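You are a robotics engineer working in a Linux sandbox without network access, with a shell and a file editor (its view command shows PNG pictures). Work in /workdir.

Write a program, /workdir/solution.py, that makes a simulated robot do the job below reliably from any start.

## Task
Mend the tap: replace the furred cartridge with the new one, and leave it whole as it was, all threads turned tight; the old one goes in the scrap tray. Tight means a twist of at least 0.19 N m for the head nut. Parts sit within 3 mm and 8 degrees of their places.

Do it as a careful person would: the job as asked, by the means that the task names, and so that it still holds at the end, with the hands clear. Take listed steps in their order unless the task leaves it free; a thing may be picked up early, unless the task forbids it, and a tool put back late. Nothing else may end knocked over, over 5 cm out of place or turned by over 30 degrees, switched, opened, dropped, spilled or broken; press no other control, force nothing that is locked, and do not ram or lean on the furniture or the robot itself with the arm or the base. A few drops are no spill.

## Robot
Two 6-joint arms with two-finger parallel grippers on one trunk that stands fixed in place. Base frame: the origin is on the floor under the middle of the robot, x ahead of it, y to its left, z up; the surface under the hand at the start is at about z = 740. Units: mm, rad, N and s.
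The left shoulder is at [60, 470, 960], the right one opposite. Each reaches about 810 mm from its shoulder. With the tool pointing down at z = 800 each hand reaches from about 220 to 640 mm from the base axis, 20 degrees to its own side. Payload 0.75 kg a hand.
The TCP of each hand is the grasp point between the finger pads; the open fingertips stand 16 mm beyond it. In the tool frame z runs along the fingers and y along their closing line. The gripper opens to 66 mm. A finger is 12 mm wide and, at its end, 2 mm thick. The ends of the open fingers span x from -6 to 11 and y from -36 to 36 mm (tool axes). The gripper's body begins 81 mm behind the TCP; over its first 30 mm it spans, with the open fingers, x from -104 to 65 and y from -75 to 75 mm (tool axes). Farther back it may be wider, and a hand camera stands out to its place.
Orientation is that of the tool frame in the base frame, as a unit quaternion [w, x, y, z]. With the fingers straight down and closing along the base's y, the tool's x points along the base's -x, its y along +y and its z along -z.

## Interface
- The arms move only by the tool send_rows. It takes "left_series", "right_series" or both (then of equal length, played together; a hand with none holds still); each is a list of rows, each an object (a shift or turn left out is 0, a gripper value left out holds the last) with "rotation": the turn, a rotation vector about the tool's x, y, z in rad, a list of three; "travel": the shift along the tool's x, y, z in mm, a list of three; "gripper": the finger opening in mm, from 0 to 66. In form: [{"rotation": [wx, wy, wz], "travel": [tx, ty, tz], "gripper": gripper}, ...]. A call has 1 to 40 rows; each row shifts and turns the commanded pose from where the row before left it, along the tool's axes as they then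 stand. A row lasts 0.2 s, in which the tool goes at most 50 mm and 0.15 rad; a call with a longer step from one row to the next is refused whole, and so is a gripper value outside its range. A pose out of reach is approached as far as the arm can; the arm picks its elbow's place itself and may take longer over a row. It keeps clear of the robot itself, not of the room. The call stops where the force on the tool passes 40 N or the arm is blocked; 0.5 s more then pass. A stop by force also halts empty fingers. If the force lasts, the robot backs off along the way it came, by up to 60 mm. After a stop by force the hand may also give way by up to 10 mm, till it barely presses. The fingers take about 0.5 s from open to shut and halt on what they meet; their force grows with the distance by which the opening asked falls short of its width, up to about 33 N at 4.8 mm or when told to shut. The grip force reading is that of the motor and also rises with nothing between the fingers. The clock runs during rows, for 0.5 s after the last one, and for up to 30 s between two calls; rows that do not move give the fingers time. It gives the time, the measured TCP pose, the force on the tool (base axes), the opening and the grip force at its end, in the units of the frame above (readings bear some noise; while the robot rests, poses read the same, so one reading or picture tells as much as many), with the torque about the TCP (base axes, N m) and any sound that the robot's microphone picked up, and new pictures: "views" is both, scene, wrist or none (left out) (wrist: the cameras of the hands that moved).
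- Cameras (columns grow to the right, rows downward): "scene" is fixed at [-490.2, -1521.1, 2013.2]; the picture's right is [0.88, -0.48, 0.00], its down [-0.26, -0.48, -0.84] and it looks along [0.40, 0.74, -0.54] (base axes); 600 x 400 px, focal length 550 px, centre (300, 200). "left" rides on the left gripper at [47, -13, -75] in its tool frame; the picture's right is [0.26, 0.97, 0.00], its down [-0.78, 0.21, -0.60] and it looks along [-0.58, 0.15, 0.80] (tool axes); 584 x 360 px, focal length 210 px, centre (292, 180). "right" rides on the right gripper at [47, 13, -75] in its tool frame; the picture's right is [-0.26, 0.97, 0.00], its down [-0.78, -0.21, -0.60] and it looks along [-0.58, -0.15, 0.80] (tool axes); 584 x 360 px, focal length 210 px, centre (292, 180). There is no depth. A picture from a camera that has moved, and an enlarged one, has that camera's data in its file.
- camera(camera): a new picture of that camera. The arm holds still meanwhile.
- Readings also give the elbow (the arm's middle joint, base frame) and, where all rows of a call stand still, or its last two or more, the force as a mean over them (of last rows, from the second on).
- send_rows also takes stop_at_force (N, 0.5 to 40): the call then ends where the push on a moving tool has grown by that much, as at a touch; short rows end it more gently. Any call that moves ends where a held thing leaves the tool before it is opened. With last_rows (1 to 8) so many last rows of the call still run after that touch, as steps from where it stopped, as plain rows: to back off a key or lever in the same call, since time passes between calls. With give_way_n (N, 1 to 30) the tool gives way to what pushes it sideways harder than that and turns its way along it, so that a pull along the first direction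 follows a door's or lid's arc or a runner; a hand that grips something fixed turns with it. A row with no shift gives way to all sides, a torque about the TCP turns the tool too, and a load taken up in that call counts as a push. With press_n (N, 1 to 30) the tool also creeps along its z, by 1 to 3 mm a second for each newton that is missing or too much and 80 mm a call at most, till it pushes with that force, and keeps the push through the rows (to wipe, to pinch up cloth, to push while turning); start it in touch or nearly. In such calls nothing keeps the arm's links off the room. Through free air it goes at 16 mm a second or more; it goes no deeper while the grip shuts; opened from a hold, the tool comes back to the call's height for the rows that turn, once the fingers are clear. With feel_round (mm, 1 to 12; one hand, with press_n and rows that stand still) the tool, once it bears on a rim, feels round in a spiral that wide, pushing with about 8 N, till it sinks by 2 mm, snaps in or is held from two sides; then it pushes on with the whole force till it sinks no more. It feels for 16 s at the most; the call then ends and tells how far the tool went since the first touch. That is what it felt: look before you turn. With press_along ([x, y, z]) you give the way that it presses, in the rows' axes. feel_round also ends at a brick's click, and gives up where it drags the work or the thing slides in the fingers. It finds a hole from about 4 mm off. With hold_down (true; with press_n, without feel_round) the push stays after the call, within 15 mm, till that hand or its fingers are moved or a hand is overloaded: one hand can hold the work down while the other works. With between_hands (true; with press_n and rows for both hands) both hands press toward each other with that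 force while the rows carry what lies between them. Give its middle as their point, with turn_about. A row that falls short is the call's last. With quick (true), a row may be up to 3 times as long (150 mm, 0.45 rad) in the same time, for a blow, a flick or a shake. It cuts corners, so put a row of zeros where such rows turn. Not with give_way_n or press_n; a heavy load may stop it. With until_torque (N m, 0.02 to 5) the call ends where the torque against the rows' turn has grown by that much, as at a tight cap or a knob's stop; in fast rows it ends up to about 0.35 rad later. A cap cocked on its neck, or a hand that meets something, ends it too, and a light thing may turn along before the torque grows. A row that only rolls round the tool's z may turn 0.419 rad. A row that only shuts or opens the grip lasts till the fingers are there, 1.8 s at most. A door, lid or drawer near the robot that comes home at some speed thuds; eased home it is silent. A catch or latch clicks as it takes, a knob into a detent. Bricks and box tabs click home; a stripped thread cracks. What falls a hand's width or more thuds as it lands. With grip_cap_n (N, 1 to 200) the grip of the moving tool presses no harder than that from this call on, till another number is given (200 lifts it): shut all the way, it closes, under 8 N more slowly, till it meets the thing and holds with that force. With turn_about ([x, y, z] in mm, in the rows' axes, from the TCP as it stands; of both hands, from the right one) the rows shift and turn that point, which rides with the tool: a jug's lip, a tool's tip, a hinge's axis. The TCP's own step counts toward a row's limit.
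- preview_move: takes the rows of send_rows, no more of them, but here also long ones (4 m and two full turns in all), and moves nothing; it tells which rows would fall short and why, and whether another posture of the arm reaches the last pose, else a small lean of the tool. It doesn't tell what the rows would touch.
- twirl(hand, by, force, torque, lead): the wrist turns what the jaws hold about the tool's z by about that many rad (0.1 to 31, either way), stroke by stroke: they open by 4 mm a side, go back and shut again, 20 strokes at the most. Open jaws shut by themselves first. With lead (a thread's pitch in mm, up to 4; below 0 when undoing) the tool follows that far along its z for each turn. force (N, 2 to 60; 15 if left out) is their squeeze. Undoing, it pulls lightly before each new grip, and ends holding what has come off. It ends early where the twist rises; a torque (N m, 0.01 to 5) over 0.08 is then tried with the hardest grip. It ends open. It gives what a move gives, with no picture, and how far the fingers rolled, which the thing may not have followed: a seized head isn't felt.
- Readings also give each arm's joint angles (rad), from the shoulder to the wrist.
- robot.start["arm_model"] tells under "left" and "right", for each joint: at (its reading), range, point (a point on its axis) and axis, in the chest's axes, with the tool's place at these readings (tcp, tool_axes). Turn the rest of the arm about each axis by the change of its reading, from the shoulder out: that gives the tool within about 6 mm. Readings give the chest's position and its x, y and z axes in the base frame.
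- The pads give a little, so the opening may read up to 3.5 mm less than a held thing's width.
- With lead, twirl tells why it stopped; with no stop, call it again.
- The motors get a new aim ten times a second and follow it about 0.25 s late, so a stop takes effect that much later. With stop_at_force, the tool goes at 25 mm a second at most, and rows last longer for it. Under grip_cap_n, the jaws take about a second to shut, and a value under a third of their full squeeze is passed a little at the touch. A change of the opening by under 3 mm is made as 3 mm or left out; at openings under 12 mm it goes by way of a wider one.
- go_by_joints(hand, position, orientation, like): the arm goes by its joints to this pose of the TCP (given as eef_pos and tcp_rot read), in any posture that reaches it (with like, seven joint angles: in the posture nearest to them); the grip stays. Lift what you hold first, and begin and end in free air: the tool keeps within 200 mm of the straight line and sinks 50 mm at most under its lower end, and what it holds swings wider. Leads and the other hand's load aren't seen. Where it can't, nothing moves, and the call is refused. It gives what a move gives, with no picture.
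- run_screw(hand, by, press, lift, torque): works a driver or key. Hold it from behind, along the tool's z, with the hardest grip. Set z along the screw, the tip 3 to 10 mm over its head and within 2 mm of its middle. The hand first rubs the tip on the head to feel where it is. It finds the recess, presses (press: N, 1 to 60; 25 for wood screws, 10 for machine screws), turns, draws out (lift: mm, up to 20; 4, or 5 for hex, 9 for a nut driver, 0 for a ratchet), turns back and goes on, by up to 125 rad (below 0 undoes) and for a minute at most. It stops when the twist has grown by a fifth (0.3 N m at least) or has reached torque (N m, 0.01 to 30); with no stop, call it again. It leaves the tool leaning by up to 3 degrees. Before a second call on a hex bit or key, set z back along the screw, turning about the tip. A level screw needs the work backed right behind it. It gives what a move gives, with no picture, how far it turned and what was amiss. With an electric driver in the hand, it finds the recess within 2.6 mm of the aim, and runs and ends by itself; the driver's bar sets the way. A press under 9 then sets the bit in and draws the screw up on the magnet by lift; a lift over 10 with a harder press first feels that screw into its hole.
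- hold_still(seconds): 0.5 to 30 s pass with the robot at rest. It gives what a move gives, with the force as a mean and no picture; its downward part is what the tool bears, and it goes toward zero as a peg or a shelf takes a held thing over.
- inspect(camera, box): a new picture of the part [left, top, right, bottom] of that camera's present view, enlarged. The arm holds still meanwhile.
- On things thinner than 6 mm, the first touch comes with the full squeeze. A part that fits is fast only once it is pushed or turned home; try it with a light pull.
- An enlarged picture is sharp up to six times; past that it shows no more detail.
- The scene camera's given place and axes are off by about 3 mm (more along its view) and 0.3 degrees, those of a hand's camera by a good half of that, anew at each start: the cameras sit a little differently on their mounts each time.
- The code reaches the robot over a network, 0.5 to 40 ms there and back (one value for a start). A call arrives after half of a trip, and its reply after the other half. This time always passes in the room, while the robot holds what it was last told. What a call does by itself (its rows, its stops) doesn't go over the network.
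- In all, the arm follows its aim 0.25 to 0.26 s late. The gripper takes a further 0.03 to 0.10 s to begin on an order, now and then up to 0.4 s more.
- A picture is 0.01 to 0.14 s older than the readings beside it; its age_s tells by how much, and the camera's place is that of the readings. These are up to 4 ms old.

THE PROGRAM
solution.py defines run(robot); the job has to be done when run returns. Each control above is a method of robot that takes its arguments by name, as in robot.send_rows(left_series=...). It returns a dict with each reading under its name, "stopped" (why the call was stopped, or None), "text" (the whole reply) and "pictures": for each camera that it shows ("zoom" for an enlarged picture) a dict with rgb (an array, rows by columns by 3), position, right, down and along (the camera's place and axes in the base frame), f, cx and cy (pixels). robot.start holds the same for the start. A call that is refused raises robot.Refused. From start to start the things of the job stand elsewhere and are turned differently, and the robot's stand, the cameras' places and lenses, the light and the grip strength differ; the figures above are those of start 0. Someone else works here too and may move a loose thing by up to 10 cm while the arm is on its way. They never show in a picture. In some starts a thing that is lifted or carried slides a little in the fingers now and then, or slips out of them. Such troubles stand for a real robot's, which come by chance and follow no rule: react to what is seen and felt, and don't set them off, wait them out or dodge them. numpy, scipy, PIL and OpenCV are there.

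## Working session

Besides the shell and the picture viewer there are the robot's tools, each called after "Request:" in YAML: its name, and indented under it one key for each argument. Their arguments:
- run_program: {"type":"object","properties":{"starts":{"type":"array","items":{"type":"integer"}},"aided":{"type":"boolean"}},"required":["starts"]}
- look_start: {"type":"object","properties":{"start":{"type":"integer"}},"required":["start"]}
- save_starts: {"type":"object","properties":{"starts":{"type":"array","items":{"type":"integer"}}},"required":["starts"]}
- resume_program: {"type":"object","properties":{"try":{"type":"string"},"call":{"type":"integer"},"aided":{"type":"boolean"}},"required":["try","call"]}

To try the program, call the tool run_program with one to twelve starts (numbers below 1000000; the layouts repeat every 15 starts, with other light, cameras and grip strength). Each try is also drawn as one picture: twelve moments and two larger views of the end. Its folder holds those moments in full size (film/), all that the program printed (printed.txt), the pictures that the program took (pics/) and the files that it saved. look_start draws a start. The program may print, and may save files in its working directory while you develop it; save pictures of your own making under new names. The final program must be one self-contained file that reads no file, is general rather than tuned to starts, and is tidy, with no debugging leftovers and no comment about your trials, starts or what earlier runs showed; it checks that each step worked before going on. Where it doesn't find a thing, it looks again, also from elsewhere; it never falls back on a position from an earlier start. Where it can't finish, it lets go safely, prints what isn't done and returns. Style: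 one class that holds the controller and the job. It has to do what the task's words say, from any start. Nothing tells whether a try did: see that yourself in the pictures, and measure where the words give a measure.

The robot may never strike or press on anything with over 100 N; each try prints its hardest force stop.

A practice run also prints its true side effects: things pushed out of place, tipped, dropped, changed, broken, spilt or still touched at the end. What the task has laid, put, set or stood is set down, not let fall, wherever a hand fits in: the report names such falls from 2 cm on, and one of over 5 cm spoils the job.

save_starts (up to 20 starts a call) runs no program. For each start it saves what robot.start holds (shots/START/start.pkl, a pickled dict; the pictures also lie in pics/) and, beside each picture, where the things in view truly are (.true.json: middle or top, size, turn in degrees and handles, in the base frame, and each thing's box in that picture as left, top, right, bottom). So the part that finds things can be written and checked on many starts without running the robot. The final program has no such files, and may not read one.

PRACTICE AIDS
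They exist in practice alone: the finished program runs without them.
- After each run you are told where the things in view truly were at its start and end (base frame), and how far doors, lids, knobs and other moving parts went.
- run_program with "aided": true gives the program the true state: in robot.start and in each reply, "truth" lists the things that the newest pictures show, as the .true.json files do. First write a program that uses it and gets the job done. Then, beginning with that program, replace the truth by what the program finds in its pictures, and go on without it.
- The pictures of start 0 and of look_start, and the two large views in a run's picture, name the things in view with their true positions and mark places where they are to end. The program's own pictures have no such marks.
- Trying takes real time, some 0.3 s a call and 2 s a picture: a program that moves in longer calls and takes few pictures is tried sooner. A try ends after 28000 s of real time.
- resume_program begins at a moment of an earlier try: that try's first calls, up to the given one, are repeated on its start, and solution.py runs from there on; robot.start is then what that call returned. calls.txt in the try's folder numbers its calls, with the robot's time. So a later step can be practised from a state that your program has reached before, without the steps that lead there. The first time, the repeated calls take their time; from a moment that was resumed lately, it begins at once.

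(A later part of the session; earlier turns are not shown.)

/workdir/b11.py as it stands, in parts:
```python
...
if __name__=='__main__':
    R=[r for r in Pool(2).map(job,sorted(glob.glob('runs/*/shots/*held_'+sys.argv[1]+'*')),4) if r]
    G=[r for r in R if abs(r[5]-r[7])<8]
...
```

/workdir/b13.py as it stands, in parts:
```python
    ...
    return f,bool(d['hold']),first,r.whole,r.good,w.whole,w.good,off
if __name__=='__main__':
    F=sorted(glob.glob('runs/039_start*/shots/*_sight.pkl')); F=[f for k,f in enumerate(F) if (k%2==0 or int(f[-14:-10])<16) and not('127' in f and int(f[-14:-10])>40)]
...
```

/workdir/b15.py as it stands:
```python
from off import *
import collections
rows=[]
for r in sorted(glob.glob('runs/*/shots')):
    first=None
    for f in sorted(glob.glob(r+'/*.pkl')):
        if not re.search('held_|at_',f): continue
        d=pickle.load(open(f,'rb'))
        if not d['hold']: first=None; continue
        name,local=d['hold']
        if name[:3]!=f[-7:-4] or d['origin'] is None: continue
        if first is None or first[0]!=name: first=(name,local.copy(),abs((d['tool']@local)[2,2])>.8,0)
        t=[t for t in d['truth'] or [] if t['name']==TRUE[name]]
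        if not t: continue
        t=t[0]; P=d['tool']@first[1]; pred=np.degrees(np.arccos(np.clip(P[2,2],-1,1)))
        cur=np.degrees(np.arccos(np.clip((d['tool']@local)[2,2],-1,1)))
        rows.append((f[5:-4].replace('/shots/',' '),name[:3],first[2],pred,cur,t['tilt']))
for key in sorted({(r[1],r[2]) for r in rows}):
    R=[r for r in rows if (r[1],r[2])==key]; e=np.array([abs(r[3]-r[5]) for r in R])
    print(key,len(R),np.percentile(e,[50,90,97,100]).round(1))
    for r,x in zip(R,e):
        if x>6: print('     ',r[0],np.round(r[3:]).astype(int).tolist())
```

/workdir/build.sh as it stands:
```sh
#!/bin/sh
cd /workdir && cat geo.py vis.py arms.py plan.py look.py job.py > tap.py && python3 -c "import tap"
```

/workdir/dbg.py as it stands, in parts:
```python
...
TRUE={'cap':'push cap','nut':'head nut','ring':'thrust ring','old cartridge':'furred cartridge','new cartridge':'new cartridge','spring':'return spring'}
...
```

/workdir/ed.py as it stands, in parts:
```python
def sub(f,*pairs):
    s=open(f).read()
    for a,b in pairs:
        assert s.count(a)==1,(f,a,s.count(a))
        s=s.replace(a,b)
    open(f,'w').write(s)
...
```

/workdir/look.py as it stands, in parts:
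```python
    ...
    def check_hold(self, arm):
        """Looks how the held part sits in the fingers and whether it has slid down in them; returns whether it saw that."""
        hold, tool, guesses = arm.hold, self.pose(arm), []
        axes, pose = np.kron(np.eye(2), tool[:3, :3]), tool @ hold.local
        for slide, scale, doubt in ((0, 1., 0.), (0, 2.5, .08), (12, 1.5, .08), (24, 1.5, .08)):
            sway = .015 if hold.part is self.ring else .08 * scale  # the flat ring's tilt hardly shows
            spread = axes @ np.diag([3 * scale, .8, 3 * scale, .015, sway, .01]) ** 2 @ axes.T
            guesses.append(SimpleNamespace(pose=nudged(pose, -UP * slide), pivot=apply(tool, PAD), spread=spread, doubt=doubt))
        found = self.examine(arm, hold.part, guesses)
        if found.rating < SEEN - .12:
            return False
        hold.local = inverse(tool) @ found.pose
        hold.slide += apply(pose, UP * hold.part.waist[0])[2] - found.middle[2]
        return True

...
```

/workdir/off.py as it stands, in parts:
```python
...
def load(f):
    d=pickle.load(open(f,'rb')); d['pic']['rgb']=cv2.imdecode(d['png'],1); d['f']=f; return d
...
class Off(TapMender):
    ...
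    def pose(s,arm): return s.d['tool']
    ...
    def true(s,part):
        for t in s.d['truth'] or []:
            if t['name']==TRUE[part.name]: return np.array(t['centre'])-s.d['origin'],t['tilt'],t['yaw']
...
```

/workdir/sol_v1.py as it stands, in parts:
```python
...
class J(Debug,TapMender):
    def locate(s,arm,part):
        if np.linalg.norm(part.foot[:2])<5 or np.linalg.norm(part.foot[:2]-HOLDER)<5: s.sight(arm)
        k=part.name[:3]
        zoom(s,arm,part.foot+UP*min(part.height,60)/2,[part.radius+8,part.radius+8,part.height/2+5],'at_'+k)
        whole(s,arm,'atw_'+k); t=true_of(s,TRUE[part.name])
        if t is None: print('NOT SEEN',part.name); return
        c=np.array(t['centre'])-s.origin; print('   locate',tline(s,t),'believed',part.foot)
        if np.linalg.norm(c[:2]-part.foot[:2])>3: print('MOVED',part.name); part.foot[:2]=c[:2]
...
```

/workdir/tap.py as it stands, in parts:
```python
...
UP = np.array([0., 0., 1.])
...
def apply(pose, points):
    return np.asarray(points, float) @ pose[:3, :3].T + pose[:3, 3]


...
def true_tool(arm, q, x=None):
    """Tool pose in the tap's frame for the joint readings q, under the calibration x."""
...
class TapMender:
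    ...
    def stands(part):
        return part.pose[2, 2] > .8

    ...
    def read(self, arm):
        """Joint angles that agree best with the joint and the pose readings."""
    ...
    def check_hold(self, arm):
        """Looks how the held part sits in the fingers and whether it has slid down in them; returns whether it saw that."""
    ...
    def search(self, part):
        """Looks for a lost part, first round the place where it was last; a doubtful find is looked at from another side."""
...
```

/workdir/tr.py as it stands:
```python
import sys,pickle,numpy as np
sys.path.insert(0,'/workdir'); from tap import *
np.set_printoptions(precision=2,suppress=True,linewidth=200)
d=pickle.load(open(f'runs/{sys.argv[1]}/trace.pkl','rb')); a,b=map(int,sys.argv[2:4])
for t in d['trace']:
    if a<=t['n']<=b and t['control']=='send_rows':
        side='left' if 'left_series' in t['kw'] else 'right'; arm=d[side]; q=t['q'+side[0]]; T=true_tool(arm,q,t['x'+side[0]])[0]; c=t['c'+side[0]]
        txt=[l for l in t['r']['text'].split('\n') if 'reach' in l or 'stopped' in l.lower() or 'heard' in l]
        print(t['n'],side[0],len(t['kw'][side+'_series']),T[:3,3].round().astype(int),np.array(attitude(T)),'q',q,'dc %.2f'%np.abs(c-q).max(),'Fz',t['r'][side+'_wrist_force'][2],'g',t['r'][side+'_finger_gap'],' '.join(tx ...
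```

```bash
cd /workdir; sed -i "s/        name,local=d\['hold'\]/        if len(d['hold'])!=2 or 'origin' not in d or np.shape(d['hold'][1])!=(4,4) or d['hold'][0] not in TRUE: continue\n        name,local=d['hold']/" b15.py; python3 b15.py
```

```text
('cap', np.False_) 3 [3.8 3.8 3.8 3.8]
('cap', np.True_) 261 [  0.4 175.9 177.9 179.8]
      032_start9 0049_held_cap [0, 0, 10]
      032_start9 0050_held_cap [0, 0, 10]
      033_start6 1008_held_cap [0, 0, 180]
      033_start6 1019_held_cap [2, 1, 178]
      033_start6 1030_held_cap [0, 0, 180]
      033_start6 1050_held_cap [2, 1, 178]
      033_start6 1059_held_cap [1, 1, 179]
      033_start6 1069_held_cap [1, 0, 179]
      033_start6 1086_held_cap [2, 1, 178]
      033_start6 1105_held_cap [1, 0, 179]
      033_start6 1169_held_cap [1, 1, 179]
      033_start6 1180_held_cap [3, 1, 178]
      033_start6 1195_held_cap [1, 1, 179]
      033_start6 1218_held_cap [3, 1, 178]
      033_start6 1228_held_cap [1, 1, 179]
      033_start6 1252_held_cap [2, 0, 178]
      033_start6 1274_held_cap [2, 1, 178]
      033_start6 1291_held_cap [2, 1, 180]
      033_start6 1356_held_cap [1, 1, 179]
      033_start6 1372_held_cap [3, 2, 177]
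      033_start6 1383_held_cap [2, 1, 177]
      033_start6 1399_held_cap [2, 1, 178]
      033_start6 1412_held_cap [2, 1, 178]
      033_start6 1440_held_cap [2, 1, 178]
      033_start6 1467_held_cap [2, 1, 178]
      033_start6 1484_held_cap [2, 1, 178]
      033_start6 1554_held_cap [1, 1, 179]
      033_start6 1577_held_cap [2, 1, 178]
      033_start6 1588_held_cap [3, 2, 178]
      033_start6 1608_held_cap [2, 1, 178]
      033_start6 1620_held_cap [2, 1, 178]
      033_start6 1631_held_cap [2, 1, 178]
      033_start6 1644_held_cap [2, 1, 178]
      033_start6 1657_held_cap [3, 2, 178]
      033_start6 1716_held_cap [1, 1, 179]
      033_start6 1727_held_cap [2, 1, 178]
      033_start6 1748_held_cap [2, 1, 178]
      033_start6 1765_held_cap [2, 1, 178]
      033_start6 1779_held_cap [2, 1, 178]
      033_start6 1794_held_cap [1, 1, 180]
      033_start6 1803_held_cap [1, 0, 179]
      033_start6 1814_held_cap [2, 1, 178]
      035_start8 0966_held_cap [1, 1, 65]
      035_start8 0967_held_cap [1, 1, 65]
('new', np.False_) 2 [2.4 3.6 3.8 3.9]
('new', np.True_) 132 [ 0.5  1.5  2.9 11.8]
      043_start180 0412_held_new [8, 5, 17]
      043_start180 0423_held_new [8, 5, 20]
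('nut', np.False_) 11 [3.3 5.8 5.9 5.9]
('nut', np.True_) 216 [0.6 2.6 4.5 6.1]
      042_start141 0153_held_nut [7, 0, 1]
('old', np.False_) 6 [3.1 4.1 4.1 4.1]
('old', np.True_) 122 [0.5 1.  1.7 7.8]
      029_start9 0285_held_old [0, 0, 8]
('rin', np.False_) 1 [0.9 0.9 0.9 0.9]
('rin', np.True_) 211 [  0.5   1.1   1.8 178.8]
      029_start4 0428_held_rin [0, 0, 159]
      032_start3 0379_held_rin [0, 0, 179]
      033_start10 0429_held_rin [0, 0, 179]
      033_start6 0656_held_rin [8, 8, 172]
      033_start6 0698_held_rin [1, 1, 178]
      034_start10 1229_held_rin [1, 1, 166]
('spr', np.False_) 32 [  5.8  10.   23.1 160.6]
      029_start4 0667_held_spr [90, 90, 98]
      029_start4 0781_held_spr [90, 90, 101]
      029_start4 0803_held_spr [90, 90, 97]
      029_start4 0850_held_spr [90, 90, 97]
      029_start4 0874_held_spr [90, 90, 100]
      029_start4 0995_held_spr [90, 90, 100]
      029_start4 1079_held_spr [90, 90, 100]
      029_start4 1107_held_spr [90, 90, 103]
      029_start4 1129_held_spr [90, 90, 97]
      029_start4 1232_held_spr [90, 90, 100]
      029_start4 1259_held_spr [90, 90, 100]
      029_start4 1291_held_spr [90, 90, 100]
      036_start2 0850_held_spr [84, 90, 92]
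      036_start2 0903_held_spr [10, 7, 171]
('spr', np.True_) 10 [170.3 178.8 179.5 179.8]
      029_start4 1463_held_spr [4, 4, 179]
      029_start4 1501_held_spr [1, 1, 178]
      035_start8 0861_held_spr [8, 8, 174]
      035_start8 0889_held_spr [0, 0, 180]
      036_start2 0932_held_spr [1, 1, 180]
      036_start2 0937_held_spr [1, 1, 178]
```

```bash
cd /workdir; cat > b15.py <<'E'
from off import *
rows=[]
for r in sorted(glob.glob('runs/*/shots')):
    if r[5:8]<'029': continue
    first=None
    for f in sorted(glob.glob(r+'/*.pkl')):
        if not re.search('held_|at_',f): continue
        d=pickle.load(open(f,'rb'))
        if not d['hold']: first=None; continue
        name,local=d['hold']
        if name[:3]!=f[-7:-4] or d['origin'] is None: continue
        if first==name: continue
        first=name
        t=[t for t in d['truth'] or [] if t['name']==TRUE[name]]
        if not t or (d['tool']@local)[2,2]<.98: continue
        rows.append((f[5:-4].replace('/shots/',' '),name[:3],np.degrees(np.arccos(np.clip((d['tool']@local)[2,2],-1,1))),min(t[0]['tilt'],180-t[0]['tilt'])))
for key in sorted({r[1] for r in rows}):
    R=[r for r in rows if r[1]==key]
    print(key,len(R),'true',np.percentile([r[3] for r in R],[50,90,97,100]).round(1),'believed',np.percentile([r[2] for r in R],[50,90,97,100]).round(1),[(r[0],round(r[2]),r[3]) for r in R if r[3]>3])
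E
python3 b15.py
```

```text
cap 115 true [ 0.  1.  6. 65.] believed [0.3 0.7 1.1 6.6] [('031_start0 0614_held_cap', 7, 8), ('032_start7 0440_held_cap', 0, 6), ('032_start9 0049_held_cap', 0, 10), ('035_start8 0966_held_cap', 1, 65), ('035_start8 1084_held_cap', 6, 6), ('043_start191 0464_held_cap', 1, 4)]
new 63 true [0. 1. 2. 2.] believed [0.5 0.8 1.2 1.8] []
nut 109 true [1.  2.  4.8 8. ] believed [ 0.7  1.8  2.5 11.2] [('033_start5 0941_held_nut', 1, 4), ('035_start8 0523_held_nut', 11, 8), ('042_start136 0143_held_nut', 2, 5), ('042_start141 0150_held_nut', 2, 5), ('042_start156 0165_held_nut', 2, 4), ('043_start183 0158_held_nut', 0, 6)]
old 59 true [0. 1. 2. 8.] believed [0.6 1.1 1.2 1.4] [('029_start9 0285_held_old', 0, 8)]
rin 111 true [ 0.  1.  2. 21.] believed [0.6 1.2 1.4 8.4] [('029_start4 0428_held_rin', 0, 21), ('033_start6 0656_held_rin', 8, 8), ('034_start10 1229_held_rin', 1, 14)]
spr 7 true [1. 6. 6. 6.] believed [1.3 5.8 7.6 8.4] [('032_start1 0656_held_spr', 3, 6), ('035_start8 0861_held_spr', 8, 6)]
```

```bash
cd /workdir; cat > b16.py <<'E'
from off import *
from multiprocessing import Pool
def job(a):
    f,local=a; d=load(f); s=Off(d); name=d['hold'][0]; p=s.part[name[:3]]; t=s.true(p)
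    if not t: return
    prior=np.degrees(np.arccos(abs((d['tool']@local)[2,2])))
    s.arm.hold=SimpleNamespace(part=p,local=local.copy(),slide=0.); R=[]; ex=s.examine
    def examine(*a): R.append(ex(*a)); return R[-1]
    s.examine=examine; ok=s.check_hold(s.arm)
    return f,name,R[0].rating,s.arm.hold.slide,apply(R[0].pose,UP*max(x[1] for x in p.drums)/2)-t[0],prior,np.degrees(np.arccos(abs(R[0].pose[2,2]))),min(t[1],180-t[1])
if __name__=='__main__':
    J=[]
    for r in sorted(glob.glob('runs/*/shots')):
        if r[5:8]<'029': continue
        first=None
        for f in sorted(glob.glob(r+'/*.pkl')):
            if not re.search('held_|at_',f): continue
            d=pickle.load(open(f,'rb'))
            if not d['hold']: first=None; continue
            name,local=d['hold']
            if name[:3]!=f[-7:-4] or d['origin'] is None: continue
            if first is None or first[0]!=name: first=(name,local.copy())
            if name[:3] in sys.argv[1:]: J.append((f,first[1]))
    R=[r for r in Pool(2).map(job,J,4) if r]
    print(len(R),'rating',np.percentile([r[2] for r in R],[0,3,10,50]).round(2).tolist(),'\nerr',np.percentile(np.abs([r[4] for r in R]),[50,95,100],axis=0).tolist().__repr__()[:0],np.percentile(np.abs([r[4] for r in R]),[50,95,100],axis=0),'tilt err',np.percentile([abs(r[6]-r[7]) for r in R],[50,90,97,100]))
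    for r in R:
        if r[2]<.7 or abs(r[3])>5 or np.linalg.norm(r[4])>4 or abs(r[6]-r[7])>4: print(r[0][5:-4].replace('/shots/',' '),round(r[2],2),round(r[3]),r[4].round(),np.round(r[5:]))
E
time python3 b16.py new old
```

```text
224 rating [0.61, 0.92, 1.02, 1.17] 
err  [[0.5 0.4 0.9]
 [1.9 1.  2.7]
 [4.6 1.7 6.8]] tilt err [ 0.9  2.6  2.9 15.9]
029_start9 0323_held_new 1.28 23 [-0. -0. -1.] [0. 1. 1.]
029_start9 0324_held_new 1.3 23 [-0. -0. -1.] [0. 1. 1.]
031_start0 0261_held_old 1.35 6 [-1. -1. -1.] [0. 3. 0.]
031_start0 0299_held_new 1.16 12 [-0. -1.  2.] [0. 0. 0.]
031_start1 0322_held_new 1.1 0 [ 0. -1.  4.] [0. 1. 1.]
031_start4 0345_held_old 1.15 0 [4. 0. 1.] [90. 88. 87.]
033_start5 0390_held_old 0.92 0 [5. 0. 1.] [90. 88. 86.]
034_start10 1112_held_new 0.62 1 [3. 1. 0.] [1. 1. 2.]
034_start10 1113_held_new 0.61 1 [3. 1. 0.] [1. 1. 2.]
036_start7 0259_held_old 1.14 22 [-1.  1.  1.] [1. 1. 1.]
036_start7 0269_held_old 1.18 22 [ 1. -1.  0.] [0. 0. 0.]
036_start7 0303_held_new 1.2 22 [-0. -1.  1.] [0. 1. 0.]
039_start118 0275_held_new 1.19 7 [-2. -1.  2.] [0. 2. 0.]
039_start118 0280_held_new 1.16 7 [-1. -1.  3.] [2. 1. 2.]
043_start180 0423_held_new 1.09 2 [ 1.  1. -1.] [ 8.  4. 20.]
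043_start187 0280_held_new 1.12 13 [-1. -0.  5.] [0. 1. 0.]
043_start187 0285_held_new 1.17 13 [-0. -0.  7.] [0. 1. 2.]
real	2m9.566s
user	4m14.002s
sys	0m0.701s
```

```bash
cd /workdir; cat ed.py; python3 - <<'E'
from ed import *
sub('look.py',("""        for slide, scale, doubt in ((0, 1., 0.), (0, 2.5, .08), (12, 1.5, .08), (24, 1.5, .08)):
            sway = .015 if hold.part is self.ring else .08 * scale  # the flat ring's tilt hardly shows
""","""        steady = self.stands(hold.part) and hold.part.name not in ("cap", "nut", "spring")  # and its tilt hardly shows
        for slide, scale, doubt in ((0, 1., 0.), (0, 2.5, .08), (12, 1.5, .08), (24, 1.5, .08)):
            sway = .015 if steady else .08 * scale
"""))
E
./build.sh; time python3 b16.py new old
```

```text
def sub(f,*pairs):
    s=open(f).read()
    for a,b in pairs:
        assert s.count(a)==1,(f,a,s.count(a))
        s=s.replace(a,b)
    open(f,'w').write(s)
def cut(f,a,b,new):
    s=open(f).read(); i=s.index(a); j=s.index(b,i) if b else len(s); open(f,'w').write(s[:i]+new+s[j:])
224 rating [0.68, 0.91, 1.0, 1.13] 
err  [[0.5 0.4 0.8]
 [2.  1.3 2.4]
 [4.6 2.3 6.6]] tilt err [ 0.5  1.4  2.3 11.8]
029_start9 0285_held_old 0.91 3 [-1.  1. -2.] [0. 1. 8.]
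029_start9 0323_held_new 1.3 23 [-0. -0. -1.] [0. 1. 1.]
029_start9 0324_held_new 1.3 23 [-0. -0. -1.] [0. 1. 1.]
031_start0 0261_held_old 1.29 7 [-0. -1. -1.] [0. 2. 0.]
031_start0 0299_held_new 1.16 12 [-0. -1.  2.] [0. 0. 0.]
031_start1 0322_held_new 1.1 0 [ 0. -1.  4.] [0. 1. 1.]
031_start4 0345_held_old 1.15 0 [4. 0. 1.] [90. 88. 87.]
033_start5 0390_held_old 0.92 0 [5. 0. 1.] [90. 88. 86.]
034_start10 1112_held_new 0.69 1 [3. 1. 0.] [1. 1. 2.]
034_start10 1113_held_new 0.68 1 [3. 1. 0.] [1. 1. 2.]
036_start7 0259_held_old 1.14 22 [-1.  1.  1.] [1. 1. 1.]
036_start7 0269_held_old 1.19 22 [ 1. -1.  0.] [0. 0. 0.]
036_start7 0303_held_new 1.19 22 [-0. -1.  1.] [0. 1. 0.]
039_start118 0275_held_new 1.22 7 [-1. -1.  2.] [0. 1. 0.]
039_start118 0280_held_new 1.14 8 [-1. -1.  2.] [2. 2. 2.]
043_start180 0376_held_new 0.95 0 [ 0. -0.  1.] [ 9. 10. 14.]
043_start180 0412_held_new 0.91 0 [0. 0. 1.] [ 8.  8. 17.]
043_start180 0423_held_new 0.96 0 [1. 0. 1.] [ 8.  8. 20.]
043_start187 0280_held_new 1.15 13 [-1. -0.  5.] [0. 1. 0.]
043_start187 0285_held_new 1.18 14 [-0. -0.  7.] [0. 1. 2.]
real	2m18.833s
user	4m30.103s
sys	0m0.794s
```

```bash
cd /workdir; awk '{n=substr($1,2)+0} n>=478' runs/043_start180/log.txt | grep -v "find_\|sight\|   w=" | cut -c1-230; python3 tr.py 043_start180 700 748 260
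```

```text
#478 !! FOUND new [-90. 148.  17.] [4. 9. 1.] (array([-90., 148.,  16.]), 84)
#478 ==== put_on new cartridge t=619
#483 at_new r=1.03 step=[ 0.8 -0.7 -1.8] [ 1. -1.  1.] at [-92. 143.  15.] ax [4. 9. 1.]
#499 lower 1(1,1|2) 1(1,2|3) -2(1,2|4) -4(1,2|4) -5(1,2|4) -5(2,2|6) -> -4.8
#502 STOP stopped in row 1 (right hand): the held thing left the tool; the commanded pose is now the
#506 Trouble: the new cartridge lay too close to other things in put_on>fetch>take>drag_clear
#506 ==== recover  t=691
#511 ==== search new cartridge t=699
#529 !! FOUND new [-80. 130.  18.] [ 3. 10.  1.] (array([-79., 131.,  16.]), 84)
#529 ==== put_on new cartridge t=750
#534 at_new r=1.12 step=[ 0.6 -0.6 -1.6] [ 2. -1.  1.] at [-81. 126.  16.] ax [ 3. 10.  1.]
#544 lower -3(-2,-1|2) -3(-1,1|2) -4(-1,0|2) -4(0,2|3) -4(0,2|3) -4(1,4|4) -> -4.1
#551 Trouble: the new cartridge lay too close to other things in put_on>fetch>take>drag_clear
#551 ==== recover  t=814
#556 ==== search new cartridge t=822
#571 !! FOUND new [-112.  111.   18.] [3. 9. 1.] (array([-111.,  111.,   16.]), 84)
#571 ==== put_on new cartridge t=853
#576 at_new r=1.10 step=[ 0.7 -0.9 -1.9] [ 2. -1.  1.] at [-113.  105.   15.] ax [3. 9. 1.]
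#590 lower 2(-0,0|2) 1(-0,1|2) -2(0,1|4) -2(0,2|3) -4(1,3|4) -4(1,3|6) -> -4.0
#597 STOP stopped in row 1 (right hand): the held thing left the tool; the commanded pose is now the
#597 Trouble: the right arm was stopped (stopped in row 1 (right hand): the held thing left the tool; the commanded pose is now the measured one) in put_on>fetch>take>drag_clear>rise>move>follow
#597 ==== recover  t=910
#602 ==== search new cartridge t=918
#615 !! FOUND new [-143.   87.   17.] [3. 9. 1.] (array([-143.,   88.,   16.]), 84)
#615 ==== put_on new cartridge t=952
#619 at_new r=1.06 step=[ 0.8 -0.1 -0.1] [-0.  0. -0.] at [-144.   83.   17.] ax [3. 9. 1.]
#634 lower -0(0,-1|2) -0(0,-1|3) -1(1,1|2) -4(1,1|2) -5(1,1|3) -6(1,3|5) -> -5.7
#641 Trouble: the new cartridge lay too close to other things in put_on>fetch>take>drag_clear
#641 ==== recover  t=989
#646 ==== search new cartridge t=997
#660 !! FOUND new [-132.   43.   17.] [3. 9. 1.] (array([-132.,   44.,   16.]), 84)
#660 ==== put_on new cartridge t=1032
#664 at_new r=0.80B step=[ 0.7 -0.2 -0.8] [ 3. -1.  0.] at [-132.   39.   16.] ax [3. 9. 2.]
#676 lower 0(1,2|2) -2(0,0|4) -3(0,1|3) -5(0,1|4) -5(0,1|7) -5(1,3|9) -> -5.5
#683 Trouble: the new cartridge lay too close to other things in put_on>fetch>take>drag_clear
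#683 ==== recover  t=1076
#688 ==== search new cartridge t=1084
#700 !! FOUND new [-160.   30.   17.] [ 3. 10.  1.] (array([-159.,   31.,   16.]), 84)
#700 ==== put_on new cartridge t=1101
#705 !! at_new r=0.59 step=[ 0.4 -1.2 -0.1] [-1.  0. -2.] at [-160.   25.   16.] ax [ 3. 10.  1.]
#706 Trouble: the left arm was stopped (out of reach) in put_on>fetch>take>move>follow
#706 ==== recover  t=1136
#709 Trouble: the left arm was stopped (out of reach) in recover>rise>move>follow
#709 ==== recover  t=1139
#712 Trouble: the left arm was stopped (out of reach) in recover>rise>move>follow
#712 ==== recover  t=1141
#715 Trouble: the left arm was stopped (out of reach) in recover>rise>move>follow
#715 ==== recover  t=1143
#718 Trouble: the left arm was stopped (out of reach) in recover>rise>move>follow
#718 ==== recover  t=1145
#721 Trouble: the left arm was stopped (out of reach) in recover>rise>move>follow
#721 ==== recover  t=1148
#724 Trouble: the left arm was stopped (out of reach) in recover>rise>move>follow
#724 ==== recover  t=1150
#727 Trouble: the left arm was stopped (out of reach) in recover>rise>move>follow
#727 ==== recover  t=1152
#730 Trouble: the left arm was stopped (out of reach) in recover>rise>move>follow
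#730 ==== recover  t=1155
#735 ==== put_on new cartridge t=1162
#740 at_new r=0.75 step=[ 2.5  6.  -1. ] [ 9. -2.  3.] at [-158.   31.   15.] ax [ 2. 10.  2.]
#741 Trouble: the left arm was stopped (out of reach) in put_on>fetch>take>move>follow
#741 ==== recover  t=1173
#746 ==== withdraw left t=1181
#748 ==== withdraw right t=1189
701 r 19 [-137 -229  302] [0.5  0.01] q [ 0.6  -0.38  2.02  0.09  1.49  0.23] dc 0.02 Fz 1.7 g 65.9 
702 l 23 [-148   61  225] [-1.22 -0.01] q [ 1.23  0.69  0.85 -0.05  1.61 -0.  ] dc 0.02 Fz -3.3 g 65.9 
703 l 15 [-152   65   50] [-1.83  0.84] q [ 1.02  0.66  1.82  1.52  0.57 -2.18] dc 0.02 Fz 2.6 g 65.9 
704 l 1 [-153   65   50] [-1.83  0.84] q [ 1.02  0.67  1.82  1.52  0.57 -2.18] dc 0.02 Fz 3.1 g 51.9 
706 l 7 [-155   43   40] [-1.83  0.84] q [ 1.06  0.73  1.73  1.51  0.55 -2.13] dc 0.06 Fz 3.3 g 51.9 left hand out of reach, approached as far as the arm can: row 5 (row 5: the arm would meet the robot's body; short by 7.0 mm and 0.0 rad)
707 l 1 [-155   42   40] [-1.83  0.84] q [ 1.06  0.73  1.73  1.51  0.55 -2.14] dc 0.01 Fz 2.9 g 51.9 
708 l 1 [-155   42   40] [-1.83  0.84] q [ 1.06  0.73  1.73  1.51  0.55 -2.14] dc 0.01 Fz 2.2 g 65.9 
709 l 21 [-155   42   40] [-1.83  0.84] q [ 1.06  0.73  1.73  1.51  0.55 -2.14] dc 0.42 Fz 2.0 g 65.9 left hand out of reach, approached as far as the arm can: row 1 (row 1: the arm would meet the robot's body; short by 7.0 mm and 0.0 rad)
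710 l 1 [-155   42   40] [-1.83  0.84] q [ 1.06  0.73  1.73  1.51  0.55 -2.14] dc 0.01 Fz 1.4 g 65.9 left hand out of reach, approached as far as the arm can: row 1 (row 1: the arm would meet the robot's body; short by 5.0 mm and 0.017 rad)
711 l 1 [-155   42   40] [-1.83  0.84] q [ 1.06  0.73  1.73  1.51  0.55 -2.14] dc 0.01 Fz 2.6 g 65.9 
712 l 21 [-155   42   40] [-1.83  0.84] q [ 1.06  0.73  1.73  1.51  0.55 -2.14] dc 0.42 Fz 2.1 g 65.9 left hand out of reach, approached as far as the arm can: row 1 (row 1: the arm would meet the robot's body; short by 8.0 mm and 0.0 rad)
713 l 1 [-155   42   40] [-1.83  0.84] q [ 1.06  0.73  1.73  1.51  0.55 -2.14] dc 0.01 Fz 1.7 g 65.9 left hand out of reach, approached as far as the arm can: row 1 (row 1: the arm would meet the robot's body; short by 4.0 mm and 0.017 rad)
714 l 1 [-155   42   40] [-1.83  0.84] q [ 1.06  0.73  1.73  1.51  0.55 -2.14] dc 0.01 Fz 2.3 g 65.9 
715 l 21 [-155   42   40] [-1.83  0.84] q [ 1.06  0.73  1.73  1.51  0.55 -2.14] dc 0.42 Fz 2.4 g 65.9 left hand out of reach, approached as far as the arm can: row 1 (row 1: the arm would meet the robot's body; short by 7.0 mm and 0.0 rad)
716 l 1 [-155   42   40] [-1.83  0.84] q [ 1.06  0.73  1.73  1.51  0.55 -2.14] dc 0.01 Fz 2.4 g 65.9 left hand out of reach, approached as far as the arm can: row 1 (row 1: the arm would meet the robot's body; short by 4.0 mm and 0.017 rad)
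717 l 1 [-155   41   40] [-1.83  0.84] q [ 1.06  0.73  1.73  1.51  0.55 -2.14] dc 0.01 Fz 1.3 g 65.9 
718 l 21 [-155   41   40] [-1.83  0.84] q [ 1.06  0.73  1.73  1.51  0.55 -2.14] dc 0.42 Fz 2.4 g 65.9 left hand out of reach, approached as far as the arm can: row 1 (row 1: the arm would meet the robot's body; short by 8.0 mm and 0.0 rad)
719 l 1 [-155   41   40] [-1.83  0.84] q [ 1.06  0.73  1.73  1.51  0.55 -2.14] dc 0.01 Fz 1.5 g 65.9 left hand out of reach, approached as far as the arm can: row 1 (row 1: the arm would meet the robot's body; short by 5.0 mm and 0.017 rad)
720 l 1 [-155   41   40] [-1.83  0.84] q [ 1.06  0.73  1.73  1.51  0.55 -2.14] dc 0.01 Fz 2.2 g 65.9 
721 l 21 [-155   41   40] [-1.83  0.85] q [ 1.06  0.73  1.73  1.51  0.55 -2.15] dc 0.43 Fz 2.1 g 65.9 left hand out of reach, approached as far as the arm can: row 1 (row 1: the arm would meet the robot's body; short by 8.0 mm and 0.0 rad)
722 l 1 [-155   41   40] [-1.83  0.85] q [ 1.06  0.73  1.73  1.51  0.55 -2.14] dc 0.01 Fz 2.1 g 65.9 left hand out of reach, approached as far as the arm can: row 1 (row 1: the arm would meet the robot's body; short by 4.0 mm and 0.017 rad)
723 l 1 [-155   41   40] [-1.83  0.85] q [ 1.06  0.73  1.73  1.51  0.55 -2.14] dc 0.01 Fz 1.6 g 65.9 
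724 l 21 [-155   41   40] [-1.83  0.85] q [ 1.06  0.73  1.73  1.51  0.55 -2.15] dc 0.42 Fz 0.8 g 65.9 left hand out of reach, approached as far as the arm can: row 1 (row 1: the arm would meet the robot's body; short by 8.0 mm and 0.0 rad)
725 l 1 [-155   41   40] [-1.83  0.85] q [ 1.06  0.73  1.73  1.51  0.55 -2.15] dc 0.01 Fz 2.5 g 65.9 left hand out of reach, approached as far as the arm can: row 1 (row 1: the arm would meet the robot's body; short by 4.0 mm and 0.017 rad)
726 l 1 [-155   41   40] [-1.83  0.85] q [ 1.06  0.73  1.73  1.51  0.55 -2.15] dc 0.01 Fz 2.1 g 65.9 
727 l 21 [-155   41   40] [-1.83  0.85] q [ 1.06  0.73  1.73  1.51  0.55 -2.15] dc 0.42 Fz 1.6 g 65.9 left hand out of reach, approached as far as the arm can: row 1 (row 1: the arm would meet the robot's body; short by 7.0 mm and 0.0 rad)
728 l 1 [-156   41   40] [-1.83  0.85] q [ 1.06  0.73  1.73  1.51  0.55 -2.15] dc 0.01 Fz 1.5 g 65.9 left hand out of reach, approached as far as the arm can: row 1 (row 1: the arm would meet the robot's body; short by 4.0 mm and 0.017 rad)
729 l 1 [-156   41   40] [-1.83  0.85] q [ 1.06  0.73  1.73  1.51  0.55 -2.15] dc 0.01 Fz 1.3 g 65.9 
730 l 21 [-156   41   40] [-1.83  0.85] q [ 1.06  0.73  1.73  1.51  0.55 -2.15] dc 0.42 Fz 2.1 g 65.9 left hand out of reach, approached as far as the arm can: row 1 (row 1: the arm would meet the robot's body; short by 7.0 mm and 0.0 rad)
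731 l 1 [-156   41   40] [-1.83  0.85] q [ 1.06  0.73  1.73  1.51  0.55 -2.15] dc 0.01 Fz 1.5 g 65.9 left hand out of reach, approached as far as the arm can: row 1 (row 1: the arm would meet the robot's body; short by 4.0 mm and 0.017 rad)
732 l 1 [-156   41   40] [-1.83  0.85] q [ 1.06  0.73  1.73  1.51  0.55 -2.15] dc 0.01 Fz 0.9 g 65.9 
733 l 21 [-156   41  136] [-1.84  0.84] q [ 1.06  0.51  1.72  1.15  0.6  -1.72] dc 0.03 Fz -4.6 g 65.9 
734 r 1 [-139 -230  301] [0.49 0.  ] q [ 0.59 -0.38  2.03  0.11  1.49  0.22] dc 0.02 Fz -1.8 g 65.9 
735 r 1 [-139 -230  301] [0.49 0.  ] q [ 0.59 -0.38  2.03  0.11  1.49  0.22] dc 0.02 Fz -1.8 g 65.9 
736 l 14 [-154   39  227] [-1.24  0.04] q [ 1.25  0.74  0.75 -0.05  1.61 -0.  ] dc 0.03 Fz -3.7 g 65.9 
737 l 2 [-150   63  227] [-1.21 -0.01] q [ 1.23  0.68  0.85 -0.04  1.62  0.  ] dc 0.04 Fz 2.6 g 65.9 
738 l 15 [-152   63   53] [-1.85  0.84] q [ 1.02  0.66  1.8   1.47  0.58 -2.14] dc 0.02 Fz 3.0 g 65.9 
739 l 1 [-153   63   53] [-1.85  0.84] q [ 1.02  0.67  1.8   1.47  0.59 -2.14] dc 0.01 Fz 3.0 g 51.9 
741 l 6 [-155   40   39] [-1.84  0.85] q [ 1.06  0.74  1.72  1.49  0.56 -2.13] dc 0.04 Fz 3.6 g 51.9 left hand out of reach, approached as far as the arm can: row 5 (row 5: the arm would meet the robot's body; short by 6.0 mm and 0.0 rad)
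742 l 1 [-155   40   39] [-1.85  0.84] q [ 1.06  0.74  1.71  1.48  0.56 -2.13] dc 0.02 Fz -2.3 g 51.9 
743 l 1 [-155   39   41] [-1.85  0.85] q [ 1.05  0.74  1.71  1.5   0.56 -2.14] dc 0.02 Fz -1.5 g 65.9 
744 l 21 [-156   38  145] [-1.86  0.86] q [ 1.06  0.5   1.7   1.15  0.62 -1.74] dc 0.03 Fz -5.5 g 65.9 
745 r 1 [-140 -229  301] [ 0.49 -0.  ] q [ 0.59 -0.38  2.02  0.12  1.5   0.22] dc 0.02 Fz -0.9 g 65.9 
746 r 1 [-140 -229  301] [ 0.49 -0.  ] q [ 0.59 -0.38  2.02  0.12  1.5   0.22] dc 0.02 Fz -1.7 g 65.9 
747 l 15 [-155   38  230] [-1.25  0.06] q [ 1.25  0.73  0.76 -0.04  1.6  -0.01] dc 0.01 Fz -3.7 g 65.9 
748 l 19 [-138  413  300] [-0.5   0.01] q [ 0.65 -0.37  2.01 -0.03  1.49  0.13] dc 0.01 Fz 2.1 g 65.9 
```

```bash
cd /workdir; cat > _t.py <<'E'
import sys,pickle,glob,re,numpy as np
from tap import *
for r in sorted(glob.glob('runs/04[23]_*')):
    L=open(r+'/log.txt').read().split('\n'); i=[k for k,l in enumerate(L) if '==== unscrew' in l][0]
    n=[int(l.split()[0][1:]) for l in L[i:] if ' lower ' in l][0]
    d=pickle.load(open(r+'/trace.pkl','rb')); out=[]
    for t in d['trace']:
        if n-8<=t['n']<=n and t['control']=='send_rows':
            side='left' if 'left_series' in t['kw'] else 'right'; T=true_tool(d[side],t['q'+side[0]],t['x'+side[0]])[0]; C=true_tool(d[side],t['c'+side[0]],t['x'+side[0]])[0]
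            out.append(f"{T[2,3]:.1f}/{C[2,3]-T[2,3]:+.0f}|{t['r'][side+'_wrist_force'][2]:.0f}"+'!'*bool(t['r']['stopped']))
    print(r[-3:],side[0],' '.join(out))
E
python3 _t.py
```

```text
126 r 153.7/+3|-3 153.1/+6|-1 152.5/+4|0 149.8/+4|0 146.4/+5|-2 146.3/+3|4 146.3/-0|4 146.3/-3|5 146.3/-7|10
127 r 143.9/+10|-4 145.7/+12|-5 147.8/+14|-6 150.6/+15|-7 147.0/-3|2 145.5/-3|1 145.3/-4|2 143.8/-5|2 143.2/-7|8
129 l 140.9/+2|1 140.8/+2|1 141.9/+2|-3 141.9/+2|0 141.9/+6|-4 144.4/+7|-4 147.9/+8|-5 149.0/+11|-6 144.0/-5|-2!
130 r 142.5/+9|-0 143.2/+12|-5 145.2/+14|-6 148.8/+15|-5 143.2/-1|1 142.6/-2|2 142.6/-3|2 142.6/-5|4 142.5/-7|9
131 r 142.7/+9|-0 143.3/+12|-5 146.3/+13|-4 149.1/+14|-5 146.1/-4|2 143.5/-3|2 142.6/-4|3 142.6/-6|5 142.6/-8|10
132 r 149.4/+14|-6 152.8/+14|-8 145.6/-1|2 145.5/-2|2 145.4/-2|1 145.0/-4|2 144.8/-6|2 144.2/-8|4 144.1/-10|10
133 r 151.6/+2|-4 155.5/+3|-4 153.6/-0|1 152.5/-1|1 147.8/+1|0 147.0/+0|0 145.9/-1|1 144.4/-2|4 144.5/-4|9
134 r 146.2/+10|-5 149.8/+11|-6 152.7/+12|-5 148.0/-3|2 147.2/-4|2 146.5/-5|1 143.9/-4|1 143.8/-6|5 143.7/-8|10
136 r 143.6/+4|1 143.5/+4|4 143.5/+8|-1 146.3/+9|-4 152.0/+7|-3 144.4/+5|-2 144.5/+5|-4 144.7/+4|-5 143.6/+3|2
141 r 152.4/+9|-4 152.7/+8|-0 152.7/+5|1 147.1/+8|-1 147.0/+6|0 143.8/+6|0 143.0/+1|-2 142.9/-3|4 142.8/-6|8
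156 r 154.3/+13|-4 157.7/+14|-4 158.4/+12|-3 155.7/+12|-1 154.7/+10|-1 151.4/+10|-0 149.3/+10|0 147.2/+10|2 147.2/+7|5
171 r 144.3/-0|1 144.7/+3|-4 148.0/+4|-3 151.0/+5|-3 146.1/+7|-0 144.7/+3|-4 144.9/+1|-3 144.9/-2|0 144.6/-4|6
180 r 143.7/+4|-3 144.7/+7|-4 146.4/+9|-5 148.3/+11|-6 150.9/+13|-6 146.3/-3|1 145.7/-4|1 143.5/-3|3 143.6/-5|6
181 r 143.5/+2|5 143.6/+6|-3 147.4/+6|-4 149.7/+8|-5 144.6/+0|-0 144.6/-0|1 144.6/-1|3 144.6/-3|5 144.5/-6|7
182 l 149.7/+9|-4 141.2/-0|5 141.2/-0|4 141.2/-1|5 141.1/-2|6 141.1/-4|7 141.1/-6|2 141.1/-9|6 140.9/-13|13
183 l 147.6/+14|-6 152.3/+13|-5 149.9/+4|0 144.8/+6|-0 144.8/+5|0 144.1/+4|0 143.0/+3|2 143.0/-6|5 142.9/-9|10
184 r 144.1/+8|-4 145.1/+11|-6 148.3/+12|-6 151.6/+13|-7 147.1/-6|1 146.8/-7|2 143.9/-6|1 142.6/-6|4 142.6/-7|7
185 r 140.6/+3|-0 136.8/+7|-0 139.7/+5|-1 139.0/+4|-3 140.4/+6|-4 143.0/+8|-5 144.7/+10|-4 145.3/+13|-6 140.1/-4|-2!
186 r 145.4/+13|-5 153.2/+10|-4 151.6/+8|-1 148.9/+9|-1 147.7/+8|-1 147.0/+7|-2 146.4/+5|-0 143.8/+5|0 142.1/+1|5
187 r 143.2/+9|-6 144.7/+11|-5 146.2/+14|-5 148.8/+15|-6 145.0/-3|2 144.0/-3|1 142.3/-3|4 142.2/-5|6 142.2/-7|11
188 r 153.4/+15|-7 150.1/-4|2 149.2/-5|2 147.4/-5|2 145.2/-4|2 144.0/-5|4 144.0/-7|7 143.9/-10|7 143.8/-13|12
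189 l 141.4/+3|-1 142.9/+3|0 143.4/+2|-3 144.7/+5|-3 145.8/+8|-4 147.7/+10|-6 150.7/+11|-6 144.5/-3|1 144.8/-4|-1!
190 r 142.1/+3|2 143.9/+3|-1 144.0/+3|-2 145.3/+6|-3 148.2/+7|-4 150.3/+9|-4 145.5/-4|1 143.6/-4|4 143.5/-5|8
191 r 145.5/+6|-4 147.8/+7|-5 151.1/+8|-5 143.9/-4|1 143.2/-3|1 143.0/-4|1 142.9/-5|1 141.2/-6|5 141.1/-8|8
```

```bash
cd /workdir; cat > _t.py <<'E'
import sys,pickle,glob,re,numpy as np
from tap import *
np.set_printoptions(precision=1,suppress=True,linewidth=200)
for r,n in (('042_start129',127),('043_start185',124),('043_start189',123),('043_start190',None)):
    r='runs/'+r
    L=open(r+'/log.txt').read().split('\n'); i=[k for k,l in enumerate(L) if '==== unscrew' in l][0]
    n=[int(l.split()[0][1:]) for l in L[i:] if ' lower ' in l][0]
    d=pickle.load(open(r+'/trace.pkl','rb')); print(r)
    for t in d['trace']:
        if n-6<=t['n']<=n and t['control']=='send_rows':
            side='left' if 'left_series' in t['kw'] else 'right'; T=true_tool(d[side],t['q'+side[0]],t['x'+side[0]])[0]
            row=t['kw'][side+'_series'][0]
            print(t['n'],T[:3,3],'F',t['r'][side+'_wrist_force'],'T',t['r'][side+'_torque'],'row',np.array(row.get('travel',0)),np.degrees(row.get('rotation',0)),'t',t['r']['time'],t['r'][side+'_finger_gap'],t['r'][side+'_finger_force'])
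            if t['r']['stopped']: print('    ',t['r']['text'].split('\n')[0][:300],[l for l in t['r']['text'].split('\n') if 'heard' in l])
E
python3 _t.py
```

```text
runs/042_start129
121 [ -1.8  -2.2 141.9] F [-1.5, 0.7, -2.7] T [-0.17, -0.02, -0.07] row [ 0.   0.  -0.1] [ -0.   -0.  -12.5] t 194.6 41.8 28.7
122 [ -1.9  -2.4 141.9] F [3.4, -5.4, 0.4] T [0.03, 0.12, 0.03] row [3.6 1.2 0.8] [0.2 0.1 0.5] t 195.3 41.8 29.1
123 [ -1.9  -2.3 141.9] F [-0.3, -1.8, -3.6] T [-0.15, -0.14, 0.02] row [ 0.3  0.  -4. ] [-0.  0.  0.] t 196.0 41.8 28.7
124 [ -2.9  -0.8 144.4] F [-3.2, 3.8, -3.8] T [-0.15, -0.07, 0.0] row [ 0.3  0.1 -4. ] [-0.  0.  0.] t 196.7 41.8 29.4
125 [ -2.9  -0.9 147.9] F [-2.8, 4.0, -5.4] T [-0.12, -0.03, 0.0] row [ 0.3  0.1 -4. ] [-0.  0.  0.] t 197.4 41.8 28.8
126 [ -3.   -0.7 149. ] F [0.9, -1.3, -6.1] T [-0.2, -0.06, -0.02] row [ 0.3  0.1 -4. ] [-0.  0.  0.] t 198.1 41.8 28.7
127 [ -1.7  -2.1 144. ] F [-1.0, 0.7, -1.5] T [0.1, -0.01, -0.07] row [-2.8  2.7 20.9] [-1.  -0.5 -0.2] t 199.3 42.0 29.7
     time: 199.3 []
runs/043_start185
118 [  0.6  -0.6 139.7] F [4.6, 5.6, -1.2] T [-0.03, 0.03, -0.1] row [ 0.   0.  -0.1] [ -0.    0.  -13.7] t 186.7 41.9 30.8
119 [  0.6  -0.9 139. ] F [-1.7, -1.2, -2.9] T [0.13, -0.12, 0.05] row [1.4 0.4 2.5] [-0.3  0.2  0.8] t 187.4 41.9 30.8
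120 [ -0.7  -2.1 140.4] F [-3.0, -2.2, -3.6] T [0.05, -0.03, 0.11] row [-0.  0. -4.] [ 0. -0. -0.] t 188.2 41.9 30.2
121 [ -0.5  -2.  143. ] F [-4.1, -5.9, -4.9] T [0.07, -0.08, 0.13] row [-0.  0. -4.] [ 0. -0. -0.] t 188.9 41.9 30.9
122 [ -0.4  -2.3 144.7] F [-1.0, 0.2, -3.7] T [0.08, 0.07, 0.11] row [-0.  0. -4.] [ 0. -0. -0.] t 189.6 41.9 30.9
123 [ -0.6  -2.4 145.3] F [0.7, 1.1, -5.9] T [0.17, -0.05, 0.07] row [-0.   0.1 -4. ] [ 0. -0. -0.] t 190.3 41.9 30.5
124 [ -0.5  -0.2 140.1] F [-0.6, -2.9, -1.5] T [0.07, -0.04, 0.12] row [-1.2  3.  22.7] [-1.1 -0.5 -0.1] t 191.5 41.3 29.0
     time: 191.5 []
runs/043_start189
117 [ -0.9  -1.1 143.4] F [-4.6, 4.6, -2.6] T [-0.12, -0.18, 0.06] row [0.8 0.4 0. ] [-0.   0.1  0.4] t 194.3 41.4 29.0
118 [ -1.8   0.2 144.7] F [-4.7, 4.0, -3.2] T [-0.11, -0.03, 0.06] row [ 0.3  0.1 -4. ] [-0.  0.  0.] t 195.1 41.4 28.8
119 [ -2.    0.3 145.8] F [-2.4, 0.7, -4.5] T [-0.19, -0.15, 0.05] row [ 0.3  0.1 -4. ] [-0.  0.  0.] t 195.8 41.4 28.6
120 [ -2.    0.2 147.7] F [-1.4, 1.7, -5.8] T [-0.09, -0.06, 0.05] row [ 0.3  0.1 -4. ] [-0.  0.  0.] t 196.5 41.4 28.4
121 [ -2.    0.2 150.7] F [-0.3, -0.6, -5.8] T [-0.13, -0.09, 0.0] row [ 0.3  0.1 -4. ] [-0.  0.  0.] t 197.2 41.4 28.2
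122 [ -1.8   0.  144.5] F [4.9, -5.9, 1.4] T [0.01, 0.05, 0.06] row [-2.7  2.8 20.2] [-1.1 -0.5 -0.2] t 198.0 41.4 28.5
123 [ -0.8  -0.9 144.8] F [-0.7, 0.9, -1.1] T [0.05, 0.03, -0.14] row [ 0.1 -0.4  0.7] [ 0.1  0.1 -0. ] t 198.5 41.4 29.4
     time: 198.5 []
runs/043_start190
117 [ -0.1   0.2 144. ] F [-8.2, -7.4, -2.0] T [0.08, 0.01, -0.1] row [-0.  -0.2 -0.2] [0.1 0.1 0. ] t 191.3 41.2 28.6
118 [ -0.    0.2 145.3] F [-5.3, -3.4, -3.2] T [0.09, -0.13, -0.13] row [-0.1  0.  -4. ] [ 0. -0. -0.] t 192.0 41.2 29.1
119 [ -0.7  -0.5 148.2] F [-5.1, -4.1, -3.5] T [0.1, -0.02, -0.11] row [-0.1  0.  -4. ] [ 0. -0. -0.] t 192.8 41.2 29.1
120 [ -0.7  -0.7 150.3] F [-3.8, -2.9, -4.4] T [0.11, -0.04, -0.09] row [-0.1  0.  -4. ] [ 0. -0. -0.] t 193.5 41.2 29.5
121 [ -0.    0.2 145.5] F [0.9, 2.5, 1.4] T [0.01, 0.1, -0.09] row [-1.   3.2 17.7] [-1.2 -0.6  0.1] t 194.2 41.2 28.9
122 [ -0.    0.3 143.6] F [3.9, 4.6, 3.7] T [0.03, 0.2, 0.0] row [ 0.  -0.   1.1] [0. 0. 0.] t 194.9 41.4 29.2
123 [  0.    0.3 143.5] F [7.7, 7.4, 8.2] T [-0.19, 0.29, -0.04] row [0.  0.  1.2] [0. 0. 0.] t 195.7 41.2 28.8
```

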